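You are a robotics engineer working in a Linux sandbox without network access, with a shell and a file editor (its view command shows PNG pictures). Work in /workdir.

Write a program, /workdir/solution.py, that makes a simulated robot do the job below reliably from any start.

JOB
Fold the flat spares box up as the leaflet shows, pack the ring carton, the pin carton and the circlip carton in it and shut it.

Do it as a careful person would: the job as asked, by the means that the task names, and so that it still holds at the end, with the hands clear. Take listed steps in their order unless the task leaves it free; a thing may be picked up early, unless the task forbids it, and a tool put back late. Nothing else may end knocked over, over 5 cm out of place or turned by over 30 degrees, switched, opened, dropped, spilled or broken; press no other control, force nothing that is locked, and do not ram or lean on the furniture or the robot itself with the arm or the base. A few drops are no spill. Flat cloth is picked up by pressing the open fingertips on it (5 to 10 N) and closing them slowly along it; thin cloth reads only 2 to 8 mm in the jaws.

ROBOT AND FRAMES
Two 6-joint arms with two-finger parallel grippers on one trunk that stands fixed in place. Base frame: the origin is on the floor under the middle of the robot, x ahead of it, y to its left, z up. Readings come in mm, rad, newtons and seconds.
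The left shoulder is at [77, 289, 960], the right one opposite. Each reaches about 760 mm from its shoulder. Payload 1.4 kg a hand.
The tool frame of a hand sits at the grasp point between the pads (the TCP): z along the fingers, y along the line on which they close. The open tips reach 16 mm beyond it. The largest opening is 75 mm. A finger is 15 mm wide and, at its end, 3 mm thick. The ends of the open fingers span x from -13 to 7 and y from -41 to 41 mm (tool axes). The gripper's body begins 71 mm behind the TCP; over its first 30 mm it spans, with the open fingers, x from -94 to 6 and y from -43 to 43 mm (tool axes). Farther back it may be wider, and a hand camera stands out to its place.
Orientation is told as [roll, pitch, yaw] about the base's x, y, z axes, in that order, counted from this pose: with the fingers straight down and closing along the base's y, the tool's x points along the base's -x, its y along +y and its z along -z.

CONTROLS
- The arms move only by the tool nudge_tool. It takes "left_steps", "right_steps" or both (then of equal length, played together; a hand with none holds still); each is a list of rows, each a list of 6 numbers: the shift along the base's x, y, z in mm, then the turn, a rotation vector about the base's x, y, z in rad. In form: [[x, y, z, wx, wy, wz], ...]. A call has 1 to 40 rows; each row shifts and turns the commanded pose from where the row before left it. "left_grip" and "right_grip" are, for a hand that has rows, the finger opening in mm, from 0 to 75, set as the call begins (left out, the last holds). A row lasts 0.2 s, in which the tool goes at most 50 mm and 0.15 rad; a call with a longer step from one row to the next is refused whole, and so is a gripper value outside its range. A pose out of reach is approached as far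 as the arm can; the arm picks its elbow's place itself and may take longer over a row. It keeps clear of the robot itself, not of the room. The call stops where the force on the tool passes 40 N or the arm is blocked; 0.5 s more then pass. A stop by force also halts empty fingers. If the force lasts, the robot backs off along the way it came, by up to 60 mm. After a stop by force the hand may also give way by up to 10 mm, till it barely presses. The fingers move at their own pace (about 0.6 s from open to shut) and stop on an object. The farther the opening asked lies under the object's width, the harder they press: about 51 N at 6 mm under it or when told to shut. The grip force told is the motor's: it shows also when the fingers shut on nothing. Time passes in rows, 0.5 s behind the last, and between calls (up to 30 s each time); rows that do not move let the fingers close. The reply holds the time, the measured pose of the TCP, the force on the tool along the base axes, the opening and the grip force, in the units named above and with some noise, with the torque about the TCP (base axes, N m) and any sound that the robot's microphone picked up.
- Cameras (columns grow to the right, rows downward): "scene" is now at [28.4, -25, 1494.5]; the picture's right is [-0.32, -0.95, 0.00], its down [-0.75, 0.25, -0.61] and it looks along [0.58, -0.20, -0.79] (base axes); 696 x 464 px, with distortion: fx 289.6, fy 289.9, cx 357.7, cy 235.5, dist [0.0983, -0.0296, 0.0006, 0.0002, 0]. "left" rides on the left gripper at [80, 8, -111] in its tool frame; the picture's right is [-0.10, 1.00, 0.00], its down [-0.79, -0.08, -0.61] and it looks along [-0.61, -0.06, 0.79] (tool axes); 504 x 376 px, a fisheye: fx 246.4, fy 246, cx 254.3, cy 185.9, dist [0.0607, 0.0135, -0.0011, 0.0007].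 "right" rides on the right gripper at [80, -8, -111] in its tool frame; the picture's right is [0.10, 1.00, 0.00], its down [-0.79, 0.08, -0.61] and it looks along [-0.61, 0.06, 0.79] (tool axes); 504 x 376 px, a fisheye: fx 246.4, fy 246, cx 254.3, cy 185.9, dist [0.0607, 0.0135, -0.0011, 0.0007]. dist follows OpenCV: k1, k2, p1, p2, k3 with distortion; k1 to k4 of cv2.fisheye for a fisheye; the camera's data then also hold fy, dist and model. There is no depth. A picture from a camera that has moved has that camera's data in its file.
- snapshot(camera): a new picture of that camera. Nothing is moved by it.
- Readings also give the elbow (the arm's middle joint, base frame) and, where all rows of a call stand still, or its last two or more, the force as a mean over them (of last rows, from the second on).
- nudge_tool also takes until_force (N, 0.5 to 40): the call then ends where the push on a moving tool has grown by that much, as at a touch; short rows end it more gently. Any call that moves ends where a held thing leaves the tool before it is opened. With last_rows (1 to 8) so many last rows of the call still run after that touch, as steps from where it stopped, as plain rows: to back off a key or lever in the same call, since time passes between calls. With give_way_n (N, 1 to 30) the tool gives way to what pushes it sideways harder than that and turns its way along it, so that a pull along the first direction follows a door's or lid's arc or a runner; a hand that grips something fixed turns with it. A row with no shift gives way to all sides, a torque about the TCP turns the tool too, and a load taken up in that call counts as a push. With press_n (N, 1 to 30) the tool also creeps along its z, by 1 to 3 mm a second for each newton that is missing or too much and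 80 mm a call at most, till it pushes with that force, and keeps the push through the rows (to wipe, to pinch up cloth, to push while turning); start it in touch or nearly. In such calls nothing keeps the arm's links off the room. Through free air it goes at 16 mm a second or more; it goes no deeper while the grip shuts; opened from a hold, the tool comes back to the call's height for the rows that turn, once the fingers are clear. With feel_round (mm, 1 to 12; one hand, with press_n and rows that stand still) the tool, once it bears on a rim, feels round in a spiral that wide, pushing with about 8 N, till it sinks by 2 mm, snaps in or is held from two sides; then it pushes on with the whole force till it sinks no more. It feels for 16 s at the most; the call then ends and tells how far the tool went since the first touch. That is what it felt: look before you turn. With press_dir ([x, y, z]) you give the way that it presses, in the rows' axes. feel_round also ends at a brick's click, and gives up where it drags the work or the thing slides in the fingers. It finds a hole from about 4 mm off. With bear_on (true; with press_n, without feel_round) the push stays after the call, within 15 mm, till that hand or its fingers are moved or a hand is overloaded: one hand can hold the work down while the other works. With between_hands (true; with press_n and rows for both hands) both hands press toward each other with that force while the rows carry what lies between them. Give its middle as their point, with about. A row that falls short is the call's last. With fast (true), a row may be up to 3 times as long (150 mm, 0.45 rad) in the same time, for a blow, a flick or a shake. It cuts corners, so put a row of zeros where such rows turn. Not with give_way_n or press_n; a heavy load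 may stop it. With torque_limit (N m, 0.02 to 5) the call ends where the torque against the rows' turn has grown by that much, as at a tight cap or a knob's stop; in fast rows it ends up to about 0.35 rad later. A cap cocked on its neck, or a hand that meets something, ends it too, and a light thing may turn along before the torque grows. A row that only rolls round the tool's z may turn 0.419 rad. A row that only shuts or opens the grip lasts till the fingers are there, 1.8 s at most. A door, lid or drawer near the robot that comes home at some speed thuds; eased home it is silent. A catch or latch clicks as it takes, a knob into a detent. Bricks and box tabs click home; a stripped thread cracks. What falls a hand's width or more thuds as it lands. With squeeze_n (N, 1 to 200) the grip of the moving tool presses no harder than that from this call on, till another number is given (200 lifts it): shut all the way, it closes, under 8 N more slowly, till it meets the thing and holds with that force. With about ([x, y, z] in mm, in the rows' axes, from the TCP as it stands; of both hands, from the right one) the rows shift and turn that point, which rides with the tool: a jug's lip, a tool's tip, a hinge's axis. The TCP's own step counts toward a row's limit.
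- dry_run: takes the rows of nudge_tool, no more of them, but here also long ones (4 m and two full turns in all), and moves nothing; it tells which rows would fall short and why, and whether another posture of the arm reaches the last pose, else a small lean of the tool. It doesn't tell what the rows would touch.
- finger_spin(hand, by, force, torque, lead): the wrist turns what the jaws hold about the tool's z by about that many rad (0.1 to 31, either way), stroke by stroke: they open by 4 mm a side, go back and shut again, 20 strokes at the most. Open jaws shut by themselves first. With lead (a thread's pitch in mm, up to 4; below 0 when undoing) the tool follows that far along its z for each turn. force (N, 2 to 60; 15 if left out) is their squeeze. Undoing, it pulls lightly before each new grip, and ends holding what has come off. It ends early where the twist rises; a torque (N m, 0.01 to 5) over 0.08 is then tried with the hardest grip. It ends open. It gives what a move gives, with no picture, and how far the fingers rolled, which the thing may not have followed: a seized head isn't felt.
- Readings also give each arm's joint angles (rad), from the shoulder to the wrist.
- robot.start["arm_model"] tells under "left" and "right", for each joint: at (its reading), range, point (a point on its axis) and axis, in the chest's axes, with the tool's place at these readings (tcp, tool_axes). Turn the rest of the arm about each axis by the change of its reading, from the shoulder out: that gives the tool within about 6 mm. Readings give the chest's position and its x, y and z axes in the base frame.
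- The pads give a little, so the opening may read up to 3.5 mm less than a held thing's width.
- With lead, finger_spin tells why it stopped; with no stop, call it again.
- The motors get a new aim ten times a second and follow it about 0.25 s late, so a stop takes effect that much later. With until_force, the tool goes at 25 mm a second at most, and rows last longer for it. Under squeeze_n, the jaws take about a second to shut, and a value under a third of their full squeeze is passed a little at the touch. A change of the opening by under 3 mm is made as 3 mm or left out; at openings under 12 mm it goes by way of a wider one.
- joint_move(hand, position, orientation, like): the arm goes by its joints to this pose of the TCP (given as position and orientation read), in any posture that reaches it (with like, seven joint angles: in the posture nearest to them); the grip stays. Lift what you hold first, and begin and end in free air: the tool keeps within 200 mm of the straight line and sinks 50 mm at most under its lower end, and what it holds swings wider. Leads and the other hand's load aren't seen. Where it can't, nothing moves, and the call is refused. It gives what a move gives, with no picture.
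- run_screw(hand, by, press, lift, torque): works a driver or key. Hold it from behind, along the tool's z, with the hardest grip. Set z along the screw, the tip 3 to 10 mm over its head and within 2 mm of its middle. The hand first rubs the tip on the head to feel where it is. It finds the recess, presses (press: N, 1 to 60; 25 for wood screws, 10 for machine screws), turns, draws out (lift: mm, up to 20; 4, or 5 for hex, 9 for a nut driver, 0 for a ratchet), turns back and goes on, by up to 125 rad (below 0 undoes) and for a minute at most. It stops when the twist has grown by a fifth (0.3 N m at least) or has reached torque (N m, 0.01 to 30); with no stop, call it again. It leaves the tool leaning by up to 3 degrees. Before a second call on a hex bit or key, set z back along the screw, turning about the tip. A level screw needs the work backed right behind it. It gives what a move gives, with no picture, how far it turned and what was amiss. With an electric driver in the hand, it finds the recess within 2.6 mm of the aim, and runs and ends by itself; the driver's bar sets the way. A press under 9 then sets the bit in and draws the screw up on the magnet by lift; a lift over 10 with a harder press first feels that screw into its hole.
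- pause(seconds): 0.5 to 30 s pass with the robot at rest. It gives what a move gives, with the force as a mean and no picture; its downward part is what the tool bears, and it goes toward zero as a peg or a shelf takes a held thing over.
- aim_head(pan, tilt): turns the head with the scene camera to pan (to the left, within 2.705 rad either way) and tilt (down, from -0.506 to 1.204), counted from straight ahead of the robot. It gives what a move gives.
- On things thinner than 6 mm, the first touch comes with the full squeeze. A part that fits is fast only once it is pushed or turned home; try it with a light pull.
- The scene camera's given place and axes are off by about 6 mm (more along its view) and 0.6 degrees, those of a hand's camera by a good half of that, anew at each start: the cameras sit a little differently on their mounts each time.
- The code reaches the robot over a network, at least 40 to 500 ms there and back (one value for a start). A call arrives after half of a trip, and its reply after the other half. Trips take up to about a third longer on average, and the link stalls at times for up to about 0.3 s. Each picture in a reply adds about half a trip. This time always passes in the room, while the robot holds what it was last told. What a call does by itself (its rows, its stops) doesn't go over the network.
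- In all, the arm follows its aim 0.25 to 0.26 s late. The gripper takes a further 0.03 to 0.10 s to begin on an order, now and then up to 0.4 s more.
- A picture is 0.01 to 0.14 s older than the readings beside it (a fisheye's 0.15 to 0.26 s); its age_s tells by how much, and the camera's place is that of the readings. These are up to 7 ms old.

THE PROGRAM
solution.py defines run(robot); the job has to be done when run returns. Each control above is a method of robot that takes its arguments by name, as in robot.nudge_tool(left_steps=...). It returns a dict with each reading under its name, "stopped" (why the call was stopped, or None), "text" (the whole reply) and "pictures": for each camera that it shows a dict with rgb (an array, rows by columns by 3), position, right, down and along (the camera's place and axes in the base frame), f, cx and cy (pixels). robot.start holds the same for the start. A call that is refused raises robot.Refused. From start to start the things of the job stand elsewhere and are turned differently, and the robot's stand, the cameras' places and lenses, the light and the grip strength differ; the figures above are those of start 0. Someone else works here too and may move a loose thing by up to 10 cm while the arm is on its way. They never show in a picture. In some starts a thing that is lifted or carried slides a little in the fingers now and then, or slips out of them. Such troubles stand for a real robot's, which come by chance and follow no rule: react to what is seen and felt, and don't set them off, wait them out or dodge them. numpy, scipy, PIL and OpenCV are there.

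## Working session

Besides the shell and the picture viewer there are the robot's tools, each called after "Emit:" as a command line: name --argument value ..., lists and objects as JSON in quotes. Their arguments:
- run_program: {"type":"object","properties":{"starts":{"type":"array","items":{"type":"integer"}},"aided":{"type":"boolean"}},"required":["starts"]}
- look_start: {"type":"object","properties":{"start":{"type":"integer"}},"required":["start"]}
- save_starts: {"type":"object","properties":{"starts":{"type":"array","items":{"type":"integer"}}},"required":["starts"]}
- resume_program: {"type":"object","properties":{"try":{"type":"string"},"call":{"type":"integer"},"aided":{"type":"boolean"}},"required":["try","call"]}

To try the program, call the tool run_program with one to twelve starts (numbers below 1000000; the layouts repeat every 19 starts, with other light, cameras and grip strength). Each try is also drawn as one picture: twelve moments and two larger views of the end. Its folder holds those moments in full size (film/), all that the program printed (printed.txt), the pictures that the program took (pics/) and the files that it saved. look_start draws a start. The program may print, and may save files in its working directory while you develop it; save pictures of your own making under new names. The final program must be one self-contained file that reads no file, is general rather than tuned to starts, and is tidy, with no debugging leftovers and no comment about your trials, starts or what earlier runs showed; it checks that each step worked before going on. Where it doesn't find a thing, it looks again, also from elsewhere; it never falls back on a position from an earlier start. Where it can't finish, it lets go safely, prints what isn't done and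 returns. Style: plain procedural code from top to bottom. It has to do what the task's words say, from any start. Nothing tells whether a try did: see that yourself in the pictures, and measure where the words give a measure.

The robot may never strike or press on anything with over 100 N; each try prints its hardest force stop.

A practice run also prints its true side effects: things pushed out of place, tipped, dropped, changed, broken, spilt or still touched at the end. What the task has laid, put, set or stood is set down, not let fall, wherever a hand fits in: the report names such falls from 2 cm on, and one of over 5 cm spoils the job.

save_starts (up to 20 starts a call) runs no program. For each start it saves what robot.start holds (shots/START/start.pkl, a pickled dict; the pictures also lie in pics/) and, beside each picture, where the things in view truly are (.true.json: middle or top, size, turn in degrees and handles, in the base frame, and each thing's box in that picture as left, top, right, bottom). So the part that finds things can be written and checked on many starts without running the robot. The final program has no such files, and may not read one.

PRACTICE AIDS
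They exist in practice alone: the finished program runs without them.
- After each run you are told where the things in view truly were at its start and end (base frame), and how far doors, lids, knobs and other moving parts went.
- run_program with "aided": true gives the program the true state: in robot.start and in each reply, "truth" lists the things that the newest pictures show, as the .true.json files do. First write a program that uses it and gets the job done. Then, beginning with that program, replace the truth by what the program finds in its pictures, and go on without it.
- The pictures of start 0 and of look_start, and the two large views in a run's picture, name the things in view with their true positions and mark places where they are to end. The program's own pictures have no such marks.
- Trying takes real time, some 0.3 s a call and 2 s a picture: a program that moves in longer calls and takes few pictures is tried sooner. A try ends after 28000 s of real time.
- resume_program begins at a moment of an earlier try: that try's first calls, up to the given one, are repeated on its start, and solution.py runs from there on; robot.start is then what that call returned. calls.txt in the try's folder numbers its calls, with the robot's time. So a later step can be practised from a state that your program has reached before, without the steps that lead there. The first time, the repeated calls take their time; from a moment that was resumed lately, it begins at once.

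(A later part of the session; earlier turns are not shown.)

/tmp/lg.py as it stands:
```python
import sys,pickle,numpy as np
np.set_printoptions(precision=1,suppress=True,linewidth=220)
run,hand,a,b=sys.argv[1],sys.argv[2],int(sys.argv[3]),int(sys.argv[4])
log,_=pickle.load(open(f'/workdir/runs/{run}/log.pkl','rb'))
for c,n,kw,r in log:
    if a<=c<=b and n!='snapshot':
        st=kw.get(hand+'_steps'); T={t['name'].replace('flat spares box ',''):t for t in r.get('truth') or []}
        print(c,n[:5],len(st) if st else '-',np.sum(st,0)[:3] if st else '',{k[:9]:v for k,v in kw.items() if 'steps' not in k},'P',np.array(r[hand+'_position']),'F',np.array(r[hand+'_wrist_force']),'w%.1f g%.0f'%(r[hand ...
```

```bash
cd /workdir && cat runs/127_start208/out.txt | head -150
```

```text
--- survey at call 0, clock 0
--- raise_sides at call 29, clock 62
  29 >> pry side+: l 0.0/0.5 at [145.   0.] z [   0.    0. -100.] hold [0, 0] [ -0.  -0. 100.] var 0.0 0s
  31 l 60/73 box 338 138 y24 (-1 -1 -1)
  42 l 88/90 box 339 139 y24 (-3 -3 -1) s+ 6
  42 >> lift side+: l 0.1/1.0 at [145. -45.] z [-10.  -0. -99.] hold [-64. -40.] [ 16.  11. -98.] var 0.0 0s
  47 l 61/63 box 339 139 y24 (-2 -3 -1)
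       pushed 100% 4.2 N  s+ 77
  60 l 77/77 box 339 139 y24 (-2 -3 -1) s+ 42/39
  60 >> stroke side+: l 0.1/0.5 at [145. -45.] z [  0. -24. -97.] hold [-64. -40.] [0. 0. 0.] var 0.0 1s
  62 l 57/57 box 339 139 y24 (-2 -2 -1)
       pushed 98% 3.4 N  s+ 134
  73 l 80/83 box 339 139 y24 (-2 -2 -1) s+ 78/74
  73 >> slide l at [103.3 -30.   24. ] from [337. 137.  23.] to [365. 135.  23.]
  77 l 91/112 box 339 139 y24 (-2 -2 -1)
  85 l 107/111 box 373 143 y22 (-0 -4 -1)
  85 >> pry side-: l 0.0/0.3 at [-145.  -35.] z [   0.   -0. -100.] hold [0, 0] [ -0.   0. 100.] var 0.0 3s
  87 l 66/67 box 373 143 y22 (-2 -4 -0)
  98 l 74/74 box 371 142 y22 (-1 -3 -1) s- 11
  98 >> lift side-: r 0.3/1.1 at [-145.  -45.] z [  5.  46. -89.] hold [ 32. -20.] [-11. -59. -80.] var 0.0 1s
 102 r 108/109 box 371 142 y22 (-2 -2 -0)
       pushed 100% 3.6 N  s- 84
 115 r 88/95 box 371 142 y22 (-2 -2 -1) s- 46/43
 115 >> stroke side-: r 0.2/0.2 at [-145.  -45.] z [  0.  47. -88.] hold [ 32. -20.] [0. 0. 0.] var 0.0 1s
 117 r 66/70 box 371 142 y22 (-2 -2 -1)
       pushed 99% 5.0 N  s- 136
 131 r 29/34 box 371 142 y22 (-4 -3 -1) s- 80/83
--- fold_ears at call 131, clock 297
 131 >> stroke front ear-: r 1.1/1.2 at [-141. -114.] z [ 50.  48. -72.] hold [ 32. -20.] [0. 0. 0.] var 0.0 1s
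 133 r 101/108 box 371 142 y22 (-3 -3 -0)
       pushed 100% 0.8 N  s- 84 fe- 126
 144 r 90/101 box 371 142 y22 (-3 -4 -0) s- 81 fe- 73/81
 144 >> slide l at [103.3 -30.   24. ] from [368. 138.  22.] to [335. 150.  45.]
 148 l 83/96 box 370 142 y22 (-1 -4 -0)
 156 l 95/99 box 338 156 y45 (+1 -4 -0)
 156 >> stroke front ear+: l 2.2/2.7 at [ 141. -114.] z [-43. -19. -88.] hold [-32. -20.] [ 25. -19. -95.] var 0.0 8s
 161 l 78/92 box 338 156 y45 (+1 -3 +0)
       pushed 100% 0.6 N  s+ 72 fe+ 130
 174 l 74/80 box 338 156 y45 (-1 -2 -0) s+ 69/62 fe+ 76/73
 174 >> slide l at [-100.9  -30.    24. ] from [337. 154.  45.] to [440. 165.  45.]
 178 l 70/80 box 338 156 y45 (-2 -3 +0) s+ 69/62
 186 l 81/82 box 439 170 y45 (-1 -3 +0)
 186 >> stroke back ear-: r 1.6/2.2 at [-141.  114.] z [ 62.  26. -74.] hold [32. 20.] [-35. -38. -86.] var 0.0 10s
 190 r 123/135 box 439 170 y45 (+0 -5 +0)
       pushed 100% 0.8 N  be- 127
 202 r 121/123 box 439 169 y45 (-0 -3 +0) be- 74
 202 >> slide l at [-100.9  -30.    24. ] from [439. 166.  45.] to [350. 120.  30.]
 206 l 72/77 box 439 169 y45 (-1 -3 +0)
 214 l 81/84 box 353 124 y30 (-2 -4 -0)
 214 >> stroke back ear+: l 1.7/2.4 at [141. 114.] z [-19. -43. -88.] hold [-32. -20.] [ 18.   9. -98.] var 0.0 4s
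 221 l 85/115 box 353 124 y30 (-2 -2 -0)
       pushed 99% 0.9 N  s+ 73 be+ 142
 233 l 79/96 box 353 124 y30 (-2 -2 -0) be+ 82/78
 233 >> stroke side+: l 0.1/0.1 at [145.  30.] z [  0. -24. -97.] hold [-32. -20.] [0. 0. 0.] var 0.0 1s
 235 l 79/83 box 353 124 y30 (-3 -2 -0)
       pushed 100% 1.5 N  s+ 92
 242 l 83/83 box 353 124 y30 (-3 -1 -0) s+ 78
 250 A 160/165 box 353 124 y30 (-2 -2 -0)
--- raise_front at call 250, clock 601
 250 >> pry inner: r 0.0/3.2 at [ -15. -171.] z [   0.   -0. -100.] hold [0, 0] [ -0.   0. 100.] var 0.0 0s
 254 r 88/97 box 353 124 y30 (-2 -2 -0)
 265 r 101/108 box 353 123 y30 (-2 -2 -0)
 265 >> lift inner: r 0.2/1.5 at [  15. -171.] z [ 32.   7. -95.] hold [ 0. 40.] [-23. -55. -80.] var 0.0 1s
 270 r 67/71 box 354 122 y30 (-3 -1 -1)
       pushed 72% 6.8 N  s- 77 fe- 76 fr 48 rim 11 in 10
 288 r 79/82 box 354 122 y30 (-2 -3 -0) fe- 73/76 fr 25 rim 1 in 1
--- lock_front at call 288, clock 719
 288 >> roll inner: r 0.5/1.3 at 0 z [ 13.  -0. -99.] hold [ 0. 40.] [0. 0. 0.] var 0.0 1s
 292 r 51/79 box 354 122 y30 (-1 -3 +0)
       pushed 100% 9.0 N  s- 69 fe- 142 s+ 69 fe+ 143 fr 104 rim 50 in 12
   [334] heard: click, click
   [335] stopped in row 2 (right hand): the force on the tool passed its limit at 40 N (the readings are from after the stop); the commanded pose is now the measured one
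 339 r 45/45 box 355 121 y30 (-2 -2 -0) s- 89 fe- 90 s+ 89 fe+ 90 fr 90 rim 80 in 99
--- square_back_ears at call 339, clock 862
 339 >> stroke back ear-: l 0.2/1.2 at [-141.  110.] z [-20. -43. -88.] hold [ 32. -20.] [ 21.  20. -96.] var 0.0 1s
 347 l 72/127 box 355 121 y30 (-1 -2 +0)
       pushed 100% 0.9 N  be- 155
 356 l 88/127 box 355 121 y30 (-1 -2 -0) be- 91
 356 >> stroke back ear+: l 0.1/2.8 at [141. 110.] z [ 11. -22. -97.] hold [-64.   0.] [ 14.  58. -80.] var 0.0 1s
 361 l 88/93 box 354 121 y30 (-1 -2 -1)
       pushed 99% 0.8 N  be+ 154
 371 l 89/96 box 354 121 y30 (-2 -1 -0) be+ 92
--- raise_back at call 371, clock 934
 371 >> lift flap: l 1.0/1.7 at [ 40. 292.] z [-31. -10. -95.] hold [  0. -20.] [ 18.   9. -98.] var 0.0 0s
 377 l 75/80 box 354 121 y30 (-2 -0 -0)
       pushed 54% 6.5 N 
 387 l 128/143 box 354 121 y30 (-3 -1 -1)
 387 >> lift flap: l 1.2/1.5 at [ 40. 292.] z [-31. -10. -95.] hold [  0. -20.] [0. 0. 0.] var 0.0 1s
 389 l 76/81 box 354 121 y30 (-3 +0 -1)
       pushed 53% 6.5 N 
 399 l 131/141 box 354 121 y30 (-2 -1 -1)
 399 >> lift flap: l 2.5/3.3 at [ 40. 292.] z [-31. -10. -95.] hold [  0. -20.] [ 18.   9. -98.] var 0.5 1s
 404 l 72/80 box 354 121 y30 (-3 -0 -1)
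       pushed 54% 6.8 N 
 414 l 139/149 box 354 121 y30 (-3 -1 -1)
 414 >> slide l at [-50. -68.  24.] from [351. 120.  29.] to [395.  60.   7.]
 418 l 135/139 box 354 121 y30 (-2 -1 -1)
 426 l 134/143 box 400 60 y8 (-3 -1 -0)
 426 >> lift flap: l 0.2/0.7 at [-40. 292.] z [  0. -10. -99.] hold [-32. -20.] [ 15.  12. -98.] var 1.0 4s
 431 l 99/121 box 400 60 y8 (-3 -1 -0)
       pushed 100% 7.1 N  bk 11 lid 43 flp 3
 443 l 138/157 box 400 60 y8 (-3 -1 +0) bk -0 lid 14
 443 >> grip lid: l 0.7/3.5 at [ 40 234] z [ -0. -62. -79.] hold [ 0. 20.] [  0.  41. -91.] var 1.5 1s
   [447] the left forearm leant on something, up to 13 N
 448 l 109/136 box 400 61 y8 (-4 -2 -0)
   [449] the left forearm leant on something, up to 22 N | stopped in row 5 (left hand): the arm was blocked (hand on something outside); the commanded pose is now the measured one
   [450] the left forearm leant on something, up to 26 N | stopped in row 4 (left hand): the arm was blocked; the commanded pose is now the measured one
 450 !! the left hand was stopped at the box 
 458 A 217/217 box 400 61 y8 (-4 -2 +0)
 458 >> grip lid: l 1.0/2.8 at [-40 234] z [ -0. -62. -79.] hold [-32.  20.] [  0.  41. -91.] var 2.0 1s
 462 l 132/173 box 400 61 y8 (-4 -2 +0)
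 473 l 39/70 box 400 61 y8 (-4 -3 -0) bk 44 flp -1
--- fold_wings at call 473, clock 1162
 473 >> grip lid: l 0.4/1.1 at [  0 234] z [ 26. -55. -79.] hold [  0. -20.] [  0.  21. -98.] var 0.0 1s
 480 l 35/54 box 400 61 y8 (-4 -4 -0)
 490 l 49/70 box 399 61 y8 (-4 -3 +0) lid 30
 490 >> slide r at [-50. -68.  24.] from [395.  58.   8.] to [425.  60.  30.]
 494 r 83/92 box 399 61 y8 (-2 -5 +0)
 502 r 84/89 box 430 60 y30 (-3 -5 -0)
 502 >> grip wing-: l 0.1/0.5 at [-122  220] z [ -0. -31. -95.] hold [-50. -68.] [   0.   -0. -100.] var 0.0 2s
 504 r 89/91 box 430 60 y30 (-4 -5 -0)
 509 l 76/88 box 430 59 y30 (-4 -4 -0)
 523 l 137/158 box 430 59 y30 (-3 -4 +0) flp -8 w- 88
 523 >> grip wing+: l 0.3/0.3 at [122 220] z [-17. -30. -94.] hold [-50. -68.] [0. 0. 0.] var 0.0 0s
 527 l 44/75 box 430 59 y30 (-2 -4 +0)
   [535] left hand out of reach, approached as far as the arm can: row 1 (row 1: the arm can't take that pose from this posture; short by 0.0 mm and 0.052 rad)
 539 l 121/157 box 432 59 y29 (-3 -3 +0) bk 40 w+ 90/86
 539 >> grip flap: l 0.3/0.8 at [ 20 272] z [ 26. -50. -83.] hold [-50. -68.] [ 34.  -0. -94.] var 0.0 0s
 544 r 113/122 box 432 59 y29 (-2 -3 +0)
 549 l 119/140 box 432 61 y29 (-3 -5 +0)
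 563 l 136/155 box 427 68 y29 (-2 -3 +0) lid 22 flp 59/62
--- pack_cartons at call 563, clock 1368
 573 A 187/190 box 427 68 y29 (-2 -3 +0) bk 19
 573 >> pack lid: r 0.0/0.1 at [-48.   4.   3.] z [  3. -12. -99.] hold [0, 0] [ -0.  -0. 100.] var 0.0 1s
 587 r 113/125 box 427 68 y29 (-2 -3 +0)
 598 >> pack lid: r 0.0/1.1 at [64.  4.  2.] z [ 24. -26. -93.] hold [0, 0] [ -0.   0. 100.] var 0.0 1s
 608 r 84/89 box 427 68 y29 (-1 -4 +0)
 619 >> pack lid: r 0.0/1.1 at [16.  4.  0.] z [ 43.  19. -88.] hold [0, 0] [ -0.   0. 100.] var 0.0 1s
 633 r 99/104 box 428 68 y30 (-2 -4 -1)
--- shut_box at call 644, clock 1513
 644 >> slide l at [-50. -68.  24.] from [425.  64.  29.] to [425.  45.   0.]
 647 l 94/101 box 428 68 y29 (-3 -3 +0)
 655 l 111/116 box 431 47 y1 (-3 -4 -0)
 655 >> shut flap: l 0.2/0.8 at 0.0 z [ 34.  -0. -94.] hold [-50. -69.] [  0.  62. -79.] var 0.0 2s
 658 r 166/185 box 431 47 y1 (-4 -2 -0)
 664 l 50/81 box 431 47 y1 (-4 -5 -0) flp 59/52
       pushed 99% 1.1 N  bk 90 lid 53
       pushed 100% 1.6 N  lid 64
 679 r 89/94 box 431 43 y1 (-3 -3 +0)
       pushed 95% 5.8 N  flp 112
```

```bash
cd /workdir && cat src/f_clear.py
```

```text
# ---------------------------------------------------------------- keeping clear

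FINGER_BALLS = np.array([[x, y, z, r] for xs, y, z, r in (
    ((-4, 3), 1.4, 13, 3), ((-8.5, -2.5, 3.5), 1.9, 7, 3.5), ((-13.5, -5.5, 3), 3, 0, 4.5),
    ((-20.5, -9, 2.5), 4.2, -9, 5.5), ((-28, -13, 2), 5.8, -20, 7), ((-39.5, -19.5, 0.5), 8.3, -34, 9.5),
    ((-63, -42, -21, -1.5), 12, -51, 13)) for x in xs])
BODY_BALLS = np.array([[x, y, -79, 18] for x in (-78, -52, -26, -1) for y in (-31, 0, 31)]
                      + [[-44, 0, z, 36] for z in (-115, -150, -180)]
                      + [[88, 0, -122, 32], [50, 0, -120, 13], [22, 0, -120, 16]])
# Rows: the joint at which a link begins, a share of its length, the radius, and a shift along the wrist's axis.
LINK_BALLS = np.array([[3, 1, 32, 85], [3, 1, 33, 45], [3, 0.5, 42, 0], [3, 0, 45, 0], [2, 0.85, 42, 0],
                       [2, 0.65, 45, 0], [2, 0.45, 50, 0], [2, 0.22, 60, 0], [2, 0, 68, 0], [1, 0.7, 48, 0],
                       [1, 0.45, 48, 0]])
RADII = np.concatenate([FINGER_BALLS[:, 3], FINGER_BALLS[:, 3], BODY_BALLS[:, 3], LINK_BALLS[:, 2]])
FINGER_SIDE = np.repeat([1, -1, 0], [len(FINGER_BALLS)] * 2 + [len(BODY_BALLS) + len(LINK_BALLS)])
NEAR_TIP = np.concatenate([FINGER_BALLS[:, 2] > -12] * 2 + [np.zeros(len(BODY_BALLS) + len(LINK_BALLS), bool)])
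CAMERA_BALL = 2 * len(FINGER_BALLS) + len(BODY_BALLS) - 3
COARSE = ~NEAR_TIP | (RADII == 4.5)
SHELF_POSE, SHELF_HALF = (np.array([0.0, 0.0, 852.0]), np.eye(3)), np.array([168.0, 425.0, 28.0])
COLUMN_RADIUS = 86.0
WIDE, PINCH_OPENING, CARRY_HEIGHT = 75.0, 38.0, 70.0


def arm_balls(hand, q, position, rot, opening):
    """Middles of the balls that cover a hand at these poses, and its arm."""
    fingers = [FINGER_BALLS[:, :3] * [1, side, 1] for side in (1, -1)]
    spread = (rot[..., 1] * np.asarray(opening)[..., None] / 2)[..., None, :] * FINGER_SIDE[:-len(LINK_BALLS), None]
    points, axes = chain(hand, q)[2:]
    first, share = LINK_BALLS[:, 0].astype(int), LINK_BALLS[:, 1:2]
    links = points[..., first, :] * (1 - share) + points[..., first + 1, :] * share + axes[..., 4:5, :] * LINK_BALLS[:, 3:]
    return np.concatenate([position[..., None, :] + spread + turned(rot, np.vstack(fingers + [BODY_BALLS[:, :3]])), links], -2)


def present_balls(job, hand):
    arm = job.arms[hand]
    return arm_balls(hand, arm.q, *tool_pose(job, hand), arm.opening)


def shelf_gaps(balls):
    gaps = block_gaps(SHELF_POSE, SHELF_HALF, balls) - RADII - 6
    gaps[..., -2:] = np.inf
    return gaps


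def room_gaps(job, balls):
    """Each ball's distance from the table, the robot's shelf, the leaflet and the loose cartons."""
    gaps = np.minimum(shelf_gaps(balls) + RADII, thing_gaps(job, balls))
    own_arm = np.linalg.norm(balls[..., -6:, :] - balls[..., CAMERA_BALL, None, :], axis=-1) - RADII[-6:]
    gaps[..., CAMERA_BALL] = np.minimum(gaps[..., CAMERA_BALL], own_arm.min(-1, initial=999))
    return np.minimum(gaps, np.where(NEAR_TIP, np.inf, balls[..., 2] - job.x[2] - HALF_CARD)) - RADII


def card_gaps(poses, balls, touched=(), touching=NEAR_TIP):
    """Each ball's distance from the raised panels. Balls marked in touching may meet the touched ones;
    a name with ~ before it is left out altogether."""
    gaps = np.full(balls.shape[:-1], 99.0)
    heights = balls[..., 2] - RADII
    for panel, pose in zip(PANELS, poses):
        top = (panel.corners @ pose[1][2, :2]).max() + pose[0][2]
        if top > poses[0][0][2] + 2 and "~" + panel.name not in touched:
            near = (heights < top + 25) & ~(touching & (panel.name in touched))
            gaps[near] = np.minimum(gaps[near], panel_distance(panel, pose, balls[near]))
    return np.where(gaps < 99, gaps - RADII, gaps)


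def arms_gap(balls, others):
    """Least distance of each set of balls from the sets of the other arm."""
    a = balls[..., COARSE, :].astype(np.float32)
    b = others[..., COARSE, :].reshape(-1, 3).astype(np.float32)
    squares = (a * a).sum(-1)[..., None] + (b * b).sum(-1) - 2 * a @ b.T
    gaps = np.sqrt(np.maximum(squares, 0)) - np.resize(RADII[COARSE], len(b)).astype(np.float32)
    return (gaps.min(-1) - RADII[COARSE]).min(-1)


def crowding(gap, least, ample):
    """A cost that is 0 for an ample gap, 1 for the least that will do, and soon far more below it."""
    short = np.maximum(ample - gap, 0) / (ample - least)
    return short ** 2 + 30 * np.maximum(short - 1, 0)


def aimed_balls(hand, q, forces, opening):
    """The balls where the motors aim while they push, which the robot keeps clear of itself, and the joints' room."""
    aims = q + push_offset(hand, q, forces)
    return arm_balls(hand, aims, *chain(hand, aims)[:2], opening), np.minimum(aims - JOINT_LOW, JOINT_HIGH - aims).min(-1)


def path_costs(job, hand, positions, rots, opening, stages, forces, touched=(), touching=NEAR_TIP):
    """Rates candidate paths (first axis). stages has the panels' poses at each step (second axis)."""
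    q, room = motor_joints(job, hand, positions, rots)
    costs = crowding(room.min(1), 0.06, 0.35) + 40 * (np.abs(np.diff(q, axis=1)) > 1.2).any((1, 2))
    keep = np.flatnonzero(costs < 6)
    balls = arm_balls(hand, q[keep], positions[keep], rots[keep], opening)
    gaps = room_gaps(job, balls)
    for k, poses in enumerate(stages):
        gaps[:, k] = np.minimum(gaps[:, k], card_gaps(poses, balls[:, k], touched, touching))
    costs = costs[keep] + crowding((gaps / np.where(FINGER_SIDE != 0, 1.0, 2.0)).min((1, 2), initial=99), 3, 10)
    keep, balls, costs = keep[costs < 8], balls[costs < 8], costs[costs < 8]
    aimed, room = aimed_balls(hand, q[keep], np.broadcast_to(forces, q.shape[:2] + np.shape(forces)[-1:])[keep], opening)
    costs += crowding(room.min(1), 0.03, 0.12) + crowding(shelf_gaps(aimed).min((1, 2), initial=99), 6, 22)
    costs += crowding(MOST_LEAD - lead_size(aimed[..., 0, :] - balls[..., 0, :]).max(1, initial=0), -8, 20)
    costs += job.variety * job.random.random(len(costs))
    return SimpleNamespace(keep=keep, costs=costs, balls=balls, aimed=aimed)


def hand_gaps(job, hand, q, opening, poses):
    """The balls of a free hand at these joint positions, and its clearance at each."""
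    position, rot = true_chain(job, hand, q, 0.0)[:2]
    balls = arm_balls(hand, q, position, rot, opening)
    gaps = np.minimum(room_gaps(job, balls), card_gaps(poses, balls)).min(1)
    gaps = np.minimum(gaps, (balls[:, NEAR_TIP, 2].min(1) - table_height(job) - 6))
    if job.arms[hand].load is not None:
        load = position[:, None] + turned(rot, job.arms[hand].load)
        apart = [panel_distance(panel, pose, load) for panel, pose in zip(PANELS, poses)]
        gaps = np.minimum(gaps, np.min(apart + [thing_gaps(job, load), load[..., 2] - table_height(job)], (0, 2)))
    other = job.arms[OTHER[hand]]
    aimed = aimed_balls(OTHER[hand], other.aim, np.zeros(3), other.opening)[0]
    return balls, np.minimum(gaps, arms_gap(balls, np.array([present_balls(job, OTHER[hand]), aimed])) - 12)


def random_step(job, hand, q):
    """Joint positions near q, more often higher up and nearer to where the hand parks."""
    random = job.random
    position, rot = true_chain(job, hand, q, 0.0)[:2]
    home = motor_joints(job, hand, *park_pose(hand))[0]
    way = (EZ * random.uniform(0.2, 1) + unit((ARM_BASE[hand] - position) * [1, 1, 0]) * random.uniform(0, 0.7)
           + random.normal(0, 0.35, 3) * [1, 1, 0])
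    step, room = motor_joints(job, hand, position + random.uniform(20, 110) * way, rot)
    if room < 0.1 or random.random() < 0.3:
        step = q + (home - q) * random.uniform(0, 0.5, 6) + random.normal(0, 0.08, 6) - [0, 0.1, 0, 0, 0, 0]
    return np.clip(step, JOINT_LOW + [0.1, 0.1, 0.45, 0.1, 0.1, 0.1], JOINT_HIGH - 0.1)


def find_route(job, hand, goal, opening, detour):
    """Joint positions through which the hand gets clear of everything to the joints goal."""
    start, poses = job.arms[hand].q, present_panels(job)
    ends, end_gaps = hand_gaps(job, hand, np.array([start, goal]), opening, poses)

    def clear(a, b, slack):
        balls, gaps = hand_gaps(job, hand, np.linspace(a, b, int(np.abs(b - a).max() / 0.04) + 2), opening, poses)
        need = np.linalg.norm(balls[:, None] - ends, axis=-1).max(-1) * 0.2 + np.minimum(end_gaps, 15) - 3
        return (gaps >= np.minimum(need.min(1), 18) - slack).all()

    trees, route = ([[start]], [[goal]]), [start, goal]
    for attempt in range(1200):
        slack = attempt / 100
        if attempt == 0 and not detour and clear(start, goal, slack):
            break
        tree, other = trees[attempt % 2], trees[1 - attempt % 2]
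        branch = tree[job.random.integers(len(tree))]
        step = random_step(job, hand, branch[-1])
        if clear(branch[-1], step, slack):
            tree.append(branch + [step])
            meeting = other[job.random.integers(len(other) // 2, len(other))]
            if clear(step, meeting[-1], slack):
                route = (tree[-1] + meeting[::-1])[::1 - 2 * (attempt % 2)]
                break
    else:
        raise Failed(f"no clear way was found for the {hand} hand")
    short = [0, 1] if detour else [0]
    while short[-1] < len(route) - 1:
        short.append(next((k for k in range(len(route) - 1, short[-1] + 1, -1)
                           if clear(route[short[-1]], route[k], slack)), short[-1] + 1))
    return [route[k] for k in short]


def route_poses(job, hand, route):
    """Poses along a route of joint positions, one for each row, that slow down toward its end."""
    fine = np.concatenate([np.linspace(a, b, 30) for a, b in zip(route, route[1:])])
    tips = chain(hand, fine)[0]
    length = np.r_[0, np.cumsum(np.maximum(np.abs(np.diff(fine, axis=0)).max(1) / 0.1,
                                           np.linalg.norm(np.diff(tips, axis=0), axis=1) / 34) + 1e-6)]
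    share = np.sin(np.linspace(0, 1.25, int(length[-1] * 1.2) + 3)[1:]) / np.sin(1.25)
    q = np.stack([np.interp(share * length[-1], length, fine[:, j]) for j in range(6)], 1)
    return true_chain(job, hand, q, 0.0)[:2]


def travel(job, hand, pose, grip=None):
    """Takes a free hand to a pose by a clear route, and by another if the robot declines the first."""
    goal, room = motor_joints(job, hand, *pose)
    if room < -0.03:
        raise Failed(f"the {hand} hand cannot reach where it is needed")
    for attempt in range(3):
        opening = job.arms[hand].opening
        route = find_route(job, hand, goal, opening if grip is None else max(grip, opening), attempt)
        stopped = follow(job, {hand: route_poses(job, hand, route)}, {hand: grip}, free=True)
        if not stopped:
            return
        if stopped != "out of reach":
            break
    raise Failed(f"the {hand} hand was stopped on its way")


def stand_off(job, hand, distance=30.0):
    """Lets go, and draws a hand back from what it touches."""
    arm = job.arms[hand]
    position, rot = tool_pose(job, hand)
    ways = [EZ - 0.6 * rot[:, 2], EZ + unit((ARM_BASE[hand] - position) * [1, 1, 0]), -rot[:, 2]]
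    if arm.gripping or arm.opening > arm.asked + 3:
        send(job, {hand: arm.q[None]}, rest=1)
        open_jaws(job, hand, min(max(PINCH_OPENING, arm.opening + 12), WIDE))
        ways, distance = ways[-1:] + ways, max(distance, 45)
    arm.holds = None
    for way in ways:
        goal = (position + distance * unit(way), rot)
        if motor_joints(job, hand, *goal)[1] > 0:
            follow(job, {hand: line(tool_pose(job, hand), goal, 12)}, free=True)
            return


def park(job, hand):
    if job.arms[hand].holds is not None:
        stand_off(job, hand)
    if np.linalg.norm(tool_pose(job, hand)[0] - park_pose(hand)[0]) > 40:
        travel(job, hand, park_pose(hand))
```

```bash
cd /workdir && cat src/l_lid.py; python3 /tmp/lg.py 127_start208 left 440 456
```

```text
# ---------------------------------------------------------------- back wall, wings and flap

WING_STANDS = [(425, 45, 32), (430, 110, 45)]
ANY_GRIP = [(slant, up) for slant in (-30, -15, 0, 15, 30) for up in (1, -1)]


def grip_frames(spot, grips):
    """Tool poses in a panel's frame whose fingertips reach over its far edge to spot.

    Each grip is a slant (degrees) and the sign of the tool's y along the panel's normal.
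    """
    ways = [(-spin(2, slant * DEG) @ EY, up * EZ) for slant, up in grips]
    rots = np.array([np.column_stack([np.cross(up, way), up, way]) for way, up in ways])
    return np.array([*spot, 0]) - rots @ TIP, rots


def grip_path(stages, name, frames):
    """Tool poses (candidate, stage) that ride with a panel."""
    poses = [stage[INDEX[name]] for stage in stages]
    return np.stack([place(pose, frames[0]) for pose in poses], 1), np.stack([pose[1] @ frames[1] for pose in poses], 1)


def bending_wrench(job, poses, name, spot):
    """Force and moment at a spot of a panel that hold the creases between it and the floor at their angles."""
    point = place(poses[INDEX[name]], [*spot, 0])
    rows, moments = [], []
    for k in PANELS[INDEX[name]].line:
        panel, rest = PANELS[k], job.x[FOLDS][k - 1]
        axis = poses[k][1] @ panel.axis
        rows.append(np.r_[np.cross(axis, point - place(poses[k], panel.point)), 150 * axis])
        strain = (crease_angle(poses, k) - rest) / max(13 * DEG, 0.9 * rest)
        moments.append(crease_moment(panel.name) * np.clip(strain, -1, 1))
    return np.linalg.lstsq(np.array(rows), moments, rcond=0.02)[0] * [1, 1, 1, 150, 150, 150]


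def key_stages(job, keys, count):
    return stroke_stages(job, SimpleNamespace(keys=keys, pushes=np.zeros(len(keys))), count)[0]


def plan_grip(job, move):
    """Each of the move's ways lists crease angles: it is held at the last but one and let go at the last."""
    options = []
    for keys in move.ways:
        stages = key_stages(job, keys[:-1], 7) + [folded(job, keys[-1])]
        stages = stages[:1] + stages + stages[-1:]
        for spot in move.spots:
            frames = grip_frames(spot, move.grips)
            positions, rots = grip_path(stages, move.panel, frames)
            positions[:, [0, -1]] -= move.approach * rots[..., 2][:, [0, -1]]
            wrenches = np.array([bending_wrench(job, poses, move.panel, spot) for poses in stages])
            wrenches[-2:] = 0
            for hand in HANDS:
                rated = path_costs(job, hand, positions, rots, 3, stages, wrenches, move.touched, FINGER_SIDE != 0)
                options += [SimpleNamespace(hand=hand, cost=rated.costs[i] + 1 + rots[k, :, 2, 2].max(),
                                            balls=rated.balls[i], aimed=rated.aimed[i], rot=rots[k, 0], at=spot,
                                            frame=(frames[0][k:k + 1], frames[1][k:k + 1]), keys=list(keys),
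                                            points=positions[k] + rots[k] @ TIP, forces=wrenches[:, :3])
                            for i, k in enumerate(rated.keep)]
    return pair_up(job, options, move.support, stages)


def riding_path(move, plan, stages):
    positions, rots = grip_path(stages, move.panel, plan.frame)
    return positions[0], rots[0]


def turn_gripped(job, move, plan):
    """Shuts the jaws on a panel, turns it, holds it till its creases have set, turns it back and lets go."""
    hand = plan.hand
    stages = key_stages(job, plan.keys[:-1], 30)
    path = riding_path(move, plan, stages)
    wrenches = np.array([bending_wrench(job, poses, move.panel, plan.at) for poses in stages])
    job.arms[hand].gripping = True
    follow(job, {hand: (path[0][:1], path[1][:1])}, {hand: 0}, rest=8, squeeze_n=45)
    if not 0.7 < job.arms[hand].opening < 7:
        raise Failed(f"the {hand} hand missed the card")
    if follow(job, {hand: path}, pushes={hand: wrenches}) or job.arms[hand].opening < 0.7:
        raise Failed(f"the {hand} hand lost the card")
    for name, (angle, spread) in move.resting.items():
        expect(job, name, angle * DEG, spread * DEG)
    wait(job, 3)
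    path = riding_path(move, plan, key_stages(job, plan.keys[-2:], 12))
    follow(job, {hand: path}, pushes={hand: np.linspace(0.8, 0, 12)[:, None] * wrenches[-1]})
    open_jaws(job, hand, 26)
    position, rot = tool_pose(job, hand)
    slide(job, hand, (position - (move.approach + 5) * rot[:, 2], rot), 12)
    glance(job, hand)


def grip_and_turn(job, move, plan):
    hand = plan.hand
    take_hold(job, plan)
    position, rot = (a[0] for a in riding_path(move, plan, [present_panels(job)]))
    travel(job, hand, (position - move.approach * rot[:, 2], rot), 45)
    glance(job, hand)
    plan.keys[0] = {name: fold(job, name) for name in plan.keys[0]}
    pose = tuple(a[0] for a in riding_path(move, plan, [present_panels(job)]))
    slide(job, hand, pose, 10)
    settle(job, hand, pose)
    turn_gripped(job, move, plan)


def scoop_path(job, move, plan):
    """Tool positions by which the lower finger gets under the raised lid and lifts it into the jaws."""
    stages = key_stages(job, [{name: fold(job, name) for name in plan.keys[0]}, plan.keys[0]], 12)
    edge = np.array([place(poses[INDEX["flap"]], [plan.at[0], 292, 0]) for poses in stages])
    end, rot = (a[0] for a in riding_path(move, plan, stages[-1:]))
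    normal, steps = stages[-1][INDEX["lid"]][1][:, 2], np.arange(12)
    return (end + edge - edge[-1] + np.outer(np.interp(steps, [0, 2, 8, 11], [8, 22, 22, 0]), normal)
            - np.outer(np.interp(steps, [0, 3, 9], [34, 34, 0]), rot[:, 2])), rot, normal


def scoop_and_turn(job, move, plan):
    hand = plan.hand
    take_hold(job, plan)
    path, rot, normal = scoop_path(job, move, plan)
    travel(job, hand, (path[0] - 40 * rot[:, 2], rot), 48)
    glance(job, hand)
    path, rot, normal = scoop_path(job, move, plan)
    slide(job, hand, (path[0], rot), 12)
    through(job, hand, path[1:10], rot, np.zeros(3), np.outer(np.minimum(np.arange(9) / 3, 1), 0.9 * normal))
    turn_gripped(job, move, plan)


def angles_of(names, *rows):
    return [{name: angle * DEG for name, angle in zip(names, row)} for row in rows]


def lid_edge_move():
    return lift_move("lid", "flap", [(u, 292) for u in (0, -40, 40)], 40, {"back": 7 * DEG, "flap": 4 * DEG}, 45)


def back_move(job):
    ways = [angles_of(("back", "lid"), (max(10, fold(job, "back") / DEG), 42), (50, 32), (88, lid), (51, lid))
            for lid in (12, 4)]
    return SimpleNamespace(planner=plan_grip, player=scoop_and_turn, liked=FLAT_STANDS, fair=4.0, support="floor",
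                           panel="lid", ways=ways, spots=[(u, 234) for u in (-40, 0, 40)], grips=ANY_GRIP,
                           touched=["lid", "flap"], approach=20, resting={"back": (44, 12), "lid": (17, 12)})


def raise_back(job):
    for attempt in range(8):
        if fold(job, "back") > 33 * DEG:
            return
        low = place(present_panels(job)[INDEX["flap"]], [0, 292, 0])[2] < job.x[2] + 32
        try_move(job, lid_edge_move() if low else back_move(job), max(attempt - 1, 0))
    raise Failed("the back wall does not come up")


def hinge_move(job):
    """Bends the crease between the back wall and the lid, so that the wings stand high enough to be gripped."""
    back, lid = fold(job, "back") / DEG, fold(job, "lid") / DEG
    ways = [angles_of(("back", "lid"), (back, lid), (held, 60), (held, 36)) for held in (max(back, 44), 38)]
    return SimpleNamespace(planner=plan_grip, player=grip_and_turn, liked=FLAT_STANDS, fair=4.0, support="floor",
                           panel="lid", ways=ways, spots=[(u, 234) for u in (-40, 0, 40)], grips=ANY_GRIP,
                           touched=["lid", "flap"], approach=72, resting={"back": (42, 10), "lid": (32, 10)})


def wing_move(job, s):
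    name = "wing" + TAG[s]
    back, now = fold(job, "back") / DEG, fold(job, name) / DEG
    ways = [angles_of(("back", name), (back, now), (back + more, now + 40), (back + more, 157), (back + more, 91))
            for more in (0, -15, 15)]
    resting = {name: (89, 3), "back": (back, 12), "lid": (fold(job, "lid") / DEG, 6), "flap": (-8, 7)}
    return SimpleNamespace(planner=plan_grip, player=grip_and_turn, liked=WING_STANDS, fair=3.5, support="front",
                           panel=name, ways=ways, spots=[(s * 122, 220)], grips=[(-s * a, -s) for a in (0, 10, 20, 30)],
                           touched=[name, "lid", "~flap"], approach=45, resting=resting)


def flap_move(job):
    names = ("back", "lid", "flap")
    ways = [angles_of(names, [fold(job, name) / DEG for name in names], (back, 14, 102), (back, 14, 60))
            for back in (25, 15)]
    return SimpleNamespace(planner=plan_grip, player=grip_and_turn, liked=WING_STANDS + FLAT_STANDS, fair=4.0,
                           support="front", panel="flap", ways=ways, spots=[(u, 272) for u in (-20, 0, 20)],
                           grips=ANY_GRIP, touched=["flap"], approach=45,
                           resting={"flap": (57, 4), "back": (20, 14), "lid": (13, 7)})


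def fold_wings(job):
    for s in TAG:
        for attempt in range(5):
            if fold(job, "wing" + TAG[s]) > (81 if attempt < 3 else 76) * DEG:
                break
            if s < 0 and attempt % 2 == 0 and fold(job, "back") + fold(job, "lid") < 66 * DEG:
                try_move(job, hinge_move(job), attempt // 2)
            try_move(job, wing_move(job, s), attempt)
        else:
            raise Failed("a wing of the lid does not stay folded in")
    for attempt in range(5):
        if fold(job, "flap") > 43 * DEG:
            return
        try_move(job, flap_move(job), attempt)
    raise Failed("the lid's flap does not stay folded in")


440 nudge 6 [-12.8  72.7  -8.2] {} P [324.6 291.8 894.8] F [ 0.  -1.8 -3. ] w75.0 g0 
444 nudge -  {} P [320.8 292.1 896.2] F [ 0.2 -1.4 -2.6] w75.0 g0 
445 nudge -  {'right_gri': 0.0} P [320.9 292.2 896.3] F [ 0.2 -1.6 -2.4] w75.0 g0 
446 nudge -  {} P [321.1 292.4 896.6] F [ 0.  -0.1 -1.7] w75.0 g0 
447 nudge 13 [ 68.5  76.4 -96.2] {'left_grip': 48.0} P [407.3 369.6 827.8] F [-3.7 -7.2  6.3] w47.9 g0 
449 nudge 5 [  2.6 -37.6 -38.8] {} P [419.1 357.5 816.7] F [-3.5 -1.9  6.2] w47.7 g0 
450 nudge 10 [ -4.3 -96.2  39.8] {} P [413.4 344.4 814.3] F [-3.9 -4.5  0.3] w47.9 g0 
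451 nudge 4 [-3.3 17.9 55.5] {} P [411.4 360.5 858.3] F [-0.9 -1.8 -4. ] w47.9 g0 
452 nudge -  {} P [409.1 360.2 859.4] F [-0.2 -1.1 -3.2] w47.9 g0 
453 nudge 11 [-107.9   16.5  172. ] {} P [ 311.2  385.3 1042.8] F [4.1 3.  4.7] w47.9 g0 
454 nudge -  {} P [ 310.4  385.2 1041.7] F [3.  3.1 3.1] w47.9 g0 
455 aim_h -  {'pan': 0.14836355890177436, 'tilt': 1.0} P [ 310.3  385.2 1041.6] F [4.  2.  2.7] w47.9 g0 
```

```bash
cd /workdir && ls runs/127_start208 runs/127_start208/pics | head -120; sed -n 150,200p runs/127_start208/out.txt
```

```text
runs/127_start208:
calls.txt
ckpt_115.pkl
ckpt_131.pkl
ckpt_144.pkl
ckpt_174.pkl
ckpt_202.pkl
ckpt_233.pkl
ckpt_250.pkl
ckpt_265.pkl
ckpt_288.pkl
ckpt_29.pkl
ckpt_339.pkl
ckpt_356.pkl
ckpt_371.pkl
ckpt_387.pkl
ckpt_399.pkl
ckpt_414.pkl
ckpt_42.pkl
ckpt_443.pkl
ckpt_458.pkl
ckpt_473.pkl
ckpt_490.pkl
ckpt_523.pkl
ckpt_539.pkl
ckpt_573.pkl
ckpt_598.pkl
ckpt_60.pkl
ckpt_619.pkl
ckpt_644.pkl
ckpt_73.pkl
ckpt_98.pkl
ckpt_end.pkl
ckpt_fold_ears.pkl
ckpt_fold_wings.pkl
ckpt_lock_front.pkl
ckpt_pack_cartons.pkl
ckpt_raise_back.pkl
ckpt_raise_front.pkl
ckpt_raise_sides.pkl
ckpt_shut_box.pkl
ckpt_square_back_ears.pkl
ckpt_survey.pkl
film
film.png
log.pkl
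out.txt
pics
printed.txt
solution.py

runs/127_start208/pics:
000_left.json
000_left.png
000_right.json
000_right.png
000_scene.json
000_scene.png
003_scene.json
003_scene.png
006_left.json
006_left.png
011_left.json
011_left.png
015_left.json
015_left.png
019_left.json
019_left.png
024_right.json
024_right.png
028_right.json
028_right.png
032_right.json
032_right.png
036_scene.json
036_scene.png
040_left.json
040_left.png
052_left.json
052_left.png
053_right.json
053_right.png
054_scene.json
054_scene.png
062_left.json
062_left.png
075_left.json
075_left.png
077_right.json
077_right.png
078_scene.json
078_scene.png
081_left.json
081_left.png
092_left.json
092_left.png
093_right.json
093_right.png
094_scene.json
094_scene.png
100_left.json
100_left.png
109_left.json
109_left.png
111_left.json
111_left.png
123_left.json
123_left.png
124_right.json
124_right.png
125_scene.json
125_scene.png
130_right.json
130_right.png
142_right.json
142_right.png
143_left.json
143_left.png
144_scene.json
144_scene.png
       pushed 95% 5.8 N  flp 112
       pushed 44% 5.4 N  lid 67
       pushed 79% 4.0 N  lid 76 flp 108
       pushed 100% 4.0 N  bk 87 lid 85 flp 100
       pushed 98% 5.0 N  lid 94 flp 85
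 709 A 169/169 box 431 44 y1 (-2 -4 -0) be- 90/83
--- end at call 709, clock 1635
```

```bash
cd /workdir && ls runs/127_start208/pics | grep png | sed -n 45,100p | tr '\n' ' '; cat src/d_things.py
```

```text
195_left.png 207_left.png 208_right.png 209_scene.png 214_left.png 222_left.png 227_right.png 238_right.png 239_left.png 240_scene.png 244_left.png 253_left.png 258_left.png 259_right.png 260_scene.png 270_left.png 271_right.png 272_scene.png 274_left.png 279_left.png 280_right.png 281_scene.png 287_scene.png 288_left.png 289_right.png 292_right.png 293_left.png 294_scene.png 303_right.png 304_left.png 305_scene.png 310_right.png 327_right.png 328_left.png 329_scene.png 331_right.png 332_left.png 333_scene.png 383_right.png 389_left.png 390_right.png 391_scene.png 398_left.png 399_right.png 400_scene.png 405_left.png 413_left.png 414_right.png 415_scene.png 421_left.png 429_left.png 430_right.png 431_scene.png 433_left.png 441_left.png 442_right.png # ---------------------------------------------------------------- finding things on the table

CARTON_SIZE = {"ring": np.array([56.0, 56.0, 18.0]), "pin": np.array([54.0, 22.0, 20.0]),
               "circlip": np.array([40.0, 30.0, 18.0])}
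CARTON_COLOUR = {"ring": (2, 0, 0.35), "pin": (0, 1, 0.45), "circlip": (1, 0, 0.22)}  # channel, over channel, by
LEAFLET_HALF, LEAFLET_HEIGHT, LEAFLET_LEAN = 210.0, 265.0, 28 * DEG
CARTON_POINTS = grid_points([-0.5, 0, 0.5], [-0.5, 0, 0.5], [-0.5, 0.5])


def table_map(job, view, middle, reach, step, height):
    """A picture laid on the level plane at height, as logarithms of its colours over the table's grey.

    Rows run along x.
    """
    offsets = step * np.arange(-int(reach / step), int(reach / step) + 1)
    x, y = np.meshgrid(middle[0] + offsets, middle[1] + offsets, indexing="ij")
    points = np.stack([x, y, np.full(x.shape, height)], -1)
    camera = view_camera(job, view)
    pixels = project(view.picture, camera, points)
    seen = (sample(view.mask, pixels, 1.0) < 0.5) & (unit(local(camera, points))[..., 2] > 0.3)
    colours = np.log(sample(cv2.GaussianBlur(view.picture["rgb"].astype(np.float32), (0, 0), 0.7), pixels, 0.0) + 6)
    grey = colours[seen & (np.hypot(x - middle[0], y - middle[1]) < 330) & (np.ptp(colours, axis=-1) < 0.4)]
    if len(grey):
        warmth = grey[:, 0] - grey[:, 2]
        colours = colours - np.median(grey[warmth < np.percentile(warmth, 20) + 0.18], 0)
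    return SimpleNamespace(points=points, step=step, seen=seen, colours=colours, eye=camera[0], height=height)


def card_likeness(chart):
    warmth, light = chart.colours[..., 0] - chart.colours[..., 2], chart.colours.mean(-1)
    return np.minimum(soft(warmth - 0.25, 0.1), soft(light + 0.75, 0.1))


def shadow_of(chart, points):
    """Where the chart shows points that lie above or below its plane."""
    return (chart.eye + (points - chart.eye) * (chart.eye[2] - chart.height) / (chart.eye[2] - points[..., 2:]))[..., :2]


def match_shape(chart, likeness, shapes, near, reach, yaws, ring):
    """Searches a chart for a thing within reach of the point near. Returns how well it matches, and x, y and yaw.

    shapes are its convex parts as points round its middle; a ring that wide round them should look unlike it.
    """
    half = int((max(np.abs(shadow_of(chart, near + part @ spin(2, yaw).T) - near[:2]).max()
                    for part in shapes for yaw in yaws) + ring) / chart.step) + 2
    image = cv2.copyMakeBorder((likeness * chart.seen).astype(np.float32), *[half] * 4, cv2.BORDER_CONSTANT, value=0)
    allowed = (np.linalg.norm(chart.points[..., :2] - near[:2], axis=-1) <= reach).astype(np.uint8)
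    disc = cv2.getStructuringElement(cv2.MORPH_ELLIPSE, (2 * round(ring / chart.step) + 1,) * 2)
    best = (-1.0, 0.0, 0.0, 0.0)
    for yaw in yaws:
        shape = np.zeros((2 * half + 1,) * 2, np.uint8)
        for part in shapes:
            corners = (shadow_of(chart, near + part @ spin(2, yaw).T) - near[:2]) / chart.step + half
            cv2.fillConvexPoly(shape, cv2.convexHull((corners[:, ::-1] * 16).round().astype(np.int32)), 1, shift=4)
        around = cv2.dilate(shape, disc) - shape
        pattern = (shape / shape.sum() - around / around.sum()).astype(np.float32) / 2
        _, score, _, (j, i) = cv2.minMaxLoc(cv2.matchTemplate(image, pattern, cv2.TM_CCORR), allowed)
        best = max(best, (score, *chart.points[i, j, :2], yaw))
    return best


def find_box(job, view, near, reach, yaws):
    """Searches a view for the box as it is thought to be folded."""
    chart = table_map(job, view, near, reach + 330, 5.0, job.x[2])
    poses = panel_poses((np.zeros(3), np.eye(3)), job.x[FOLDS])
    shapes = [place(pose, panel.ring) for panel, pose in zip(PANELS, poses)]
    return match_shape(chart, card_likeness(chart), shapes, np.array([*near[:2], job.x[2]]), reach, yaws, 25)


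def find_leaflet(job, view):
    """Notes the pose of the leaflet's foot, whose x points away from the box, if the view shows it."""
    chart = table_map(job, view, job.x, 720, 6.0, table_height(job))
    white = soft(chart.colours.min(-1) - 0.22, 0.08)
    patches = chart.points[cv2.blur(white * chart.seen, (17, 17)) > 0.5]
    if len(patches) == 0:
        return False
    foot = patches[np.linalg.norm(patches - job.x[:3], axis=1).argmin()]
    yaw = heading_of(foot)
    for height, reach, span, step in ((200, 260, 48, 4), (200, 100, 15, 3), (40, 40, 6, 1)):
        sheet = np.array([[z * np.tan(LEAFLET_LEAN), y, z] for y in (-LEAFLET_HALF, LEAFLET_HALF) for z in (0, height)])
        yaws = yaw + np.arange(-span, span + 1, step) * DEG
        score, x, y, yaw = match_shape(chart, white, [sheet], foot, reach, yaws, 10 + height / 7)
        foot = np.array([x, y, table_height(job)])
    if score > 0.3:
        job.leaflet = foot, spin(2, yaw)
    return score > 0.3


def find_table(job, view):
    """Notes where the table's top is seen, or is covered by the blank."""
    chart = table_map(job, view, job.x, 620, 5.0, table_height(job))
    plain = chart.seen & (np.ptp(chart.colours, axis=-1) < 0.13) & (np.abs(chart.colours.mean(-1)) < 0.45)
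    beyond = np.min([outside(panel, local(box_pose(job.x), chart.points)) for panel in PANELS], 0)
    depth = cv2.distanceTransform((beyond < 1).astype(np.uint8), cv2.DIST_L2, 3) * chart.step
    top = cv2.morphologyEx((plain | (depth > 30)).astype(np.uint8), cv2.MORPH_CLOSE, np.ones((21, 21), np.uint8))
    job.table = chart.points[0, 0, :2], chart.step, top.astype(np.float32)


def note_footing(job):
    """Notes the area between the things that stand on the table, all of which bears a carton for sure."""
    feet = [in_box(job, grid_points([-WALL_U, WALL_U], [-WALL_V, WALL_V], [0])), *(pose[0] for pose in job.cartons.values())]
    if job.leaflet[0][0] < 2000:
        feet.append(place(job.leaflet, np.outer([-LEAFLET_HALF, LEAFLET_HALF], EY)))
    job.footing = cv2.convexHull(np.vstack(feet)[:, :2].astype(np.float32))


def on_table(job, points):
    origin, step, top = job.table
    return sample(top, (points[..., 1::-1] - origin[::-1]) / step, 0.0) > 0.5


def carton_likeness(chart, name):
    channel, other, margin = CARTON_COLOUR[name]
    colours = chart.colours
    return np.minimum(soft(colours[..., channel] - colours[..., other] - margin, 0.1),
                      soft(colours[..., channel] - colours[..., 3 - channel - other] - 0.08, 0.08))


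def find_carton(job, view, name, near, reach):
    """Searches a view for a carton within reach of a point. Notes its pose, and tells whether it was seen."""
    size = CARTON_SIZE[name]
    top = table_height(job) + size[2]
    chart = table_map(job, view, near, reach + 60, 2.0, top - 4)
    coloured = cv2.blur(((carton_likeness(chart, name) > 0) & chart.seen).astype(np.float32), (21, 21)) * 42 ** 2
    coloured *= np.linalg.norm(chart.points[..., :2] - near[:2], axis=-1) < reach
    coloured *= (local(job.leaflet, chart.points)[..., 0] < 150) & (leaflet_gaps(job, chart.points) > 0)
    if coloured.max() < 160:
        return False
    middle = chart.points.reshape(-1, 3)[coloured.argmax()]
    chart = table_map(job, view, middle, 110, 1.0, top)
    label = soft(chart.colours.min(-1) - 0.2, 0.08)
    likeness = np.maximum(carton_likeness(chart, name), label)
    score, x, y, yaw = match_shape(chart, likeness, [CARTON_POINTS * size - [0, 0, size[2] / 2]], chart.points[110, 110], 32,
                                   np.arange(0, 180, 3) * DEG, 6)
    if score > 0.3:
        job.cartons[name] = np.array([x, y, top - size[2] / 2]), spin(2, yaw)
    return score > 0.3


def block_gaps(pose, half, points):
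    return np.linalg.norm(np.maximum(np.abs(local(pose, points)) - half, 0), axis=-1)


def leaflet_gaps(job, points):
    """Distances from the leaning leaflet, and from the wall that may stand behind it."""
    x, y, z = np.moveaxis(local(job.leaflet, points), -1, 0)
    beyond = np.maximum([z * np.sin(LEAFLET_LEAN) - x * np.cos(LEAFLET_LEAN), np.abs(y) - LEAFLET_HALF, z - LEAFLET_HEIGHT], 0)
    return np.minimum(np.linalg.norm(beyond, axis=0), 225 - x)


def thing_gaps(job, points):
    """Distances from the leaflet and the cartons that are not packed."""
    gaps = leaflet_gaps(job, points) - 4
    for name, pose in job.cartons.items():
        if name not in job.packed:
            gaps = np.minimum(gaps, block_gaps(pose, CARTON_SIZE[name] / 2, points))
    return gaps
```

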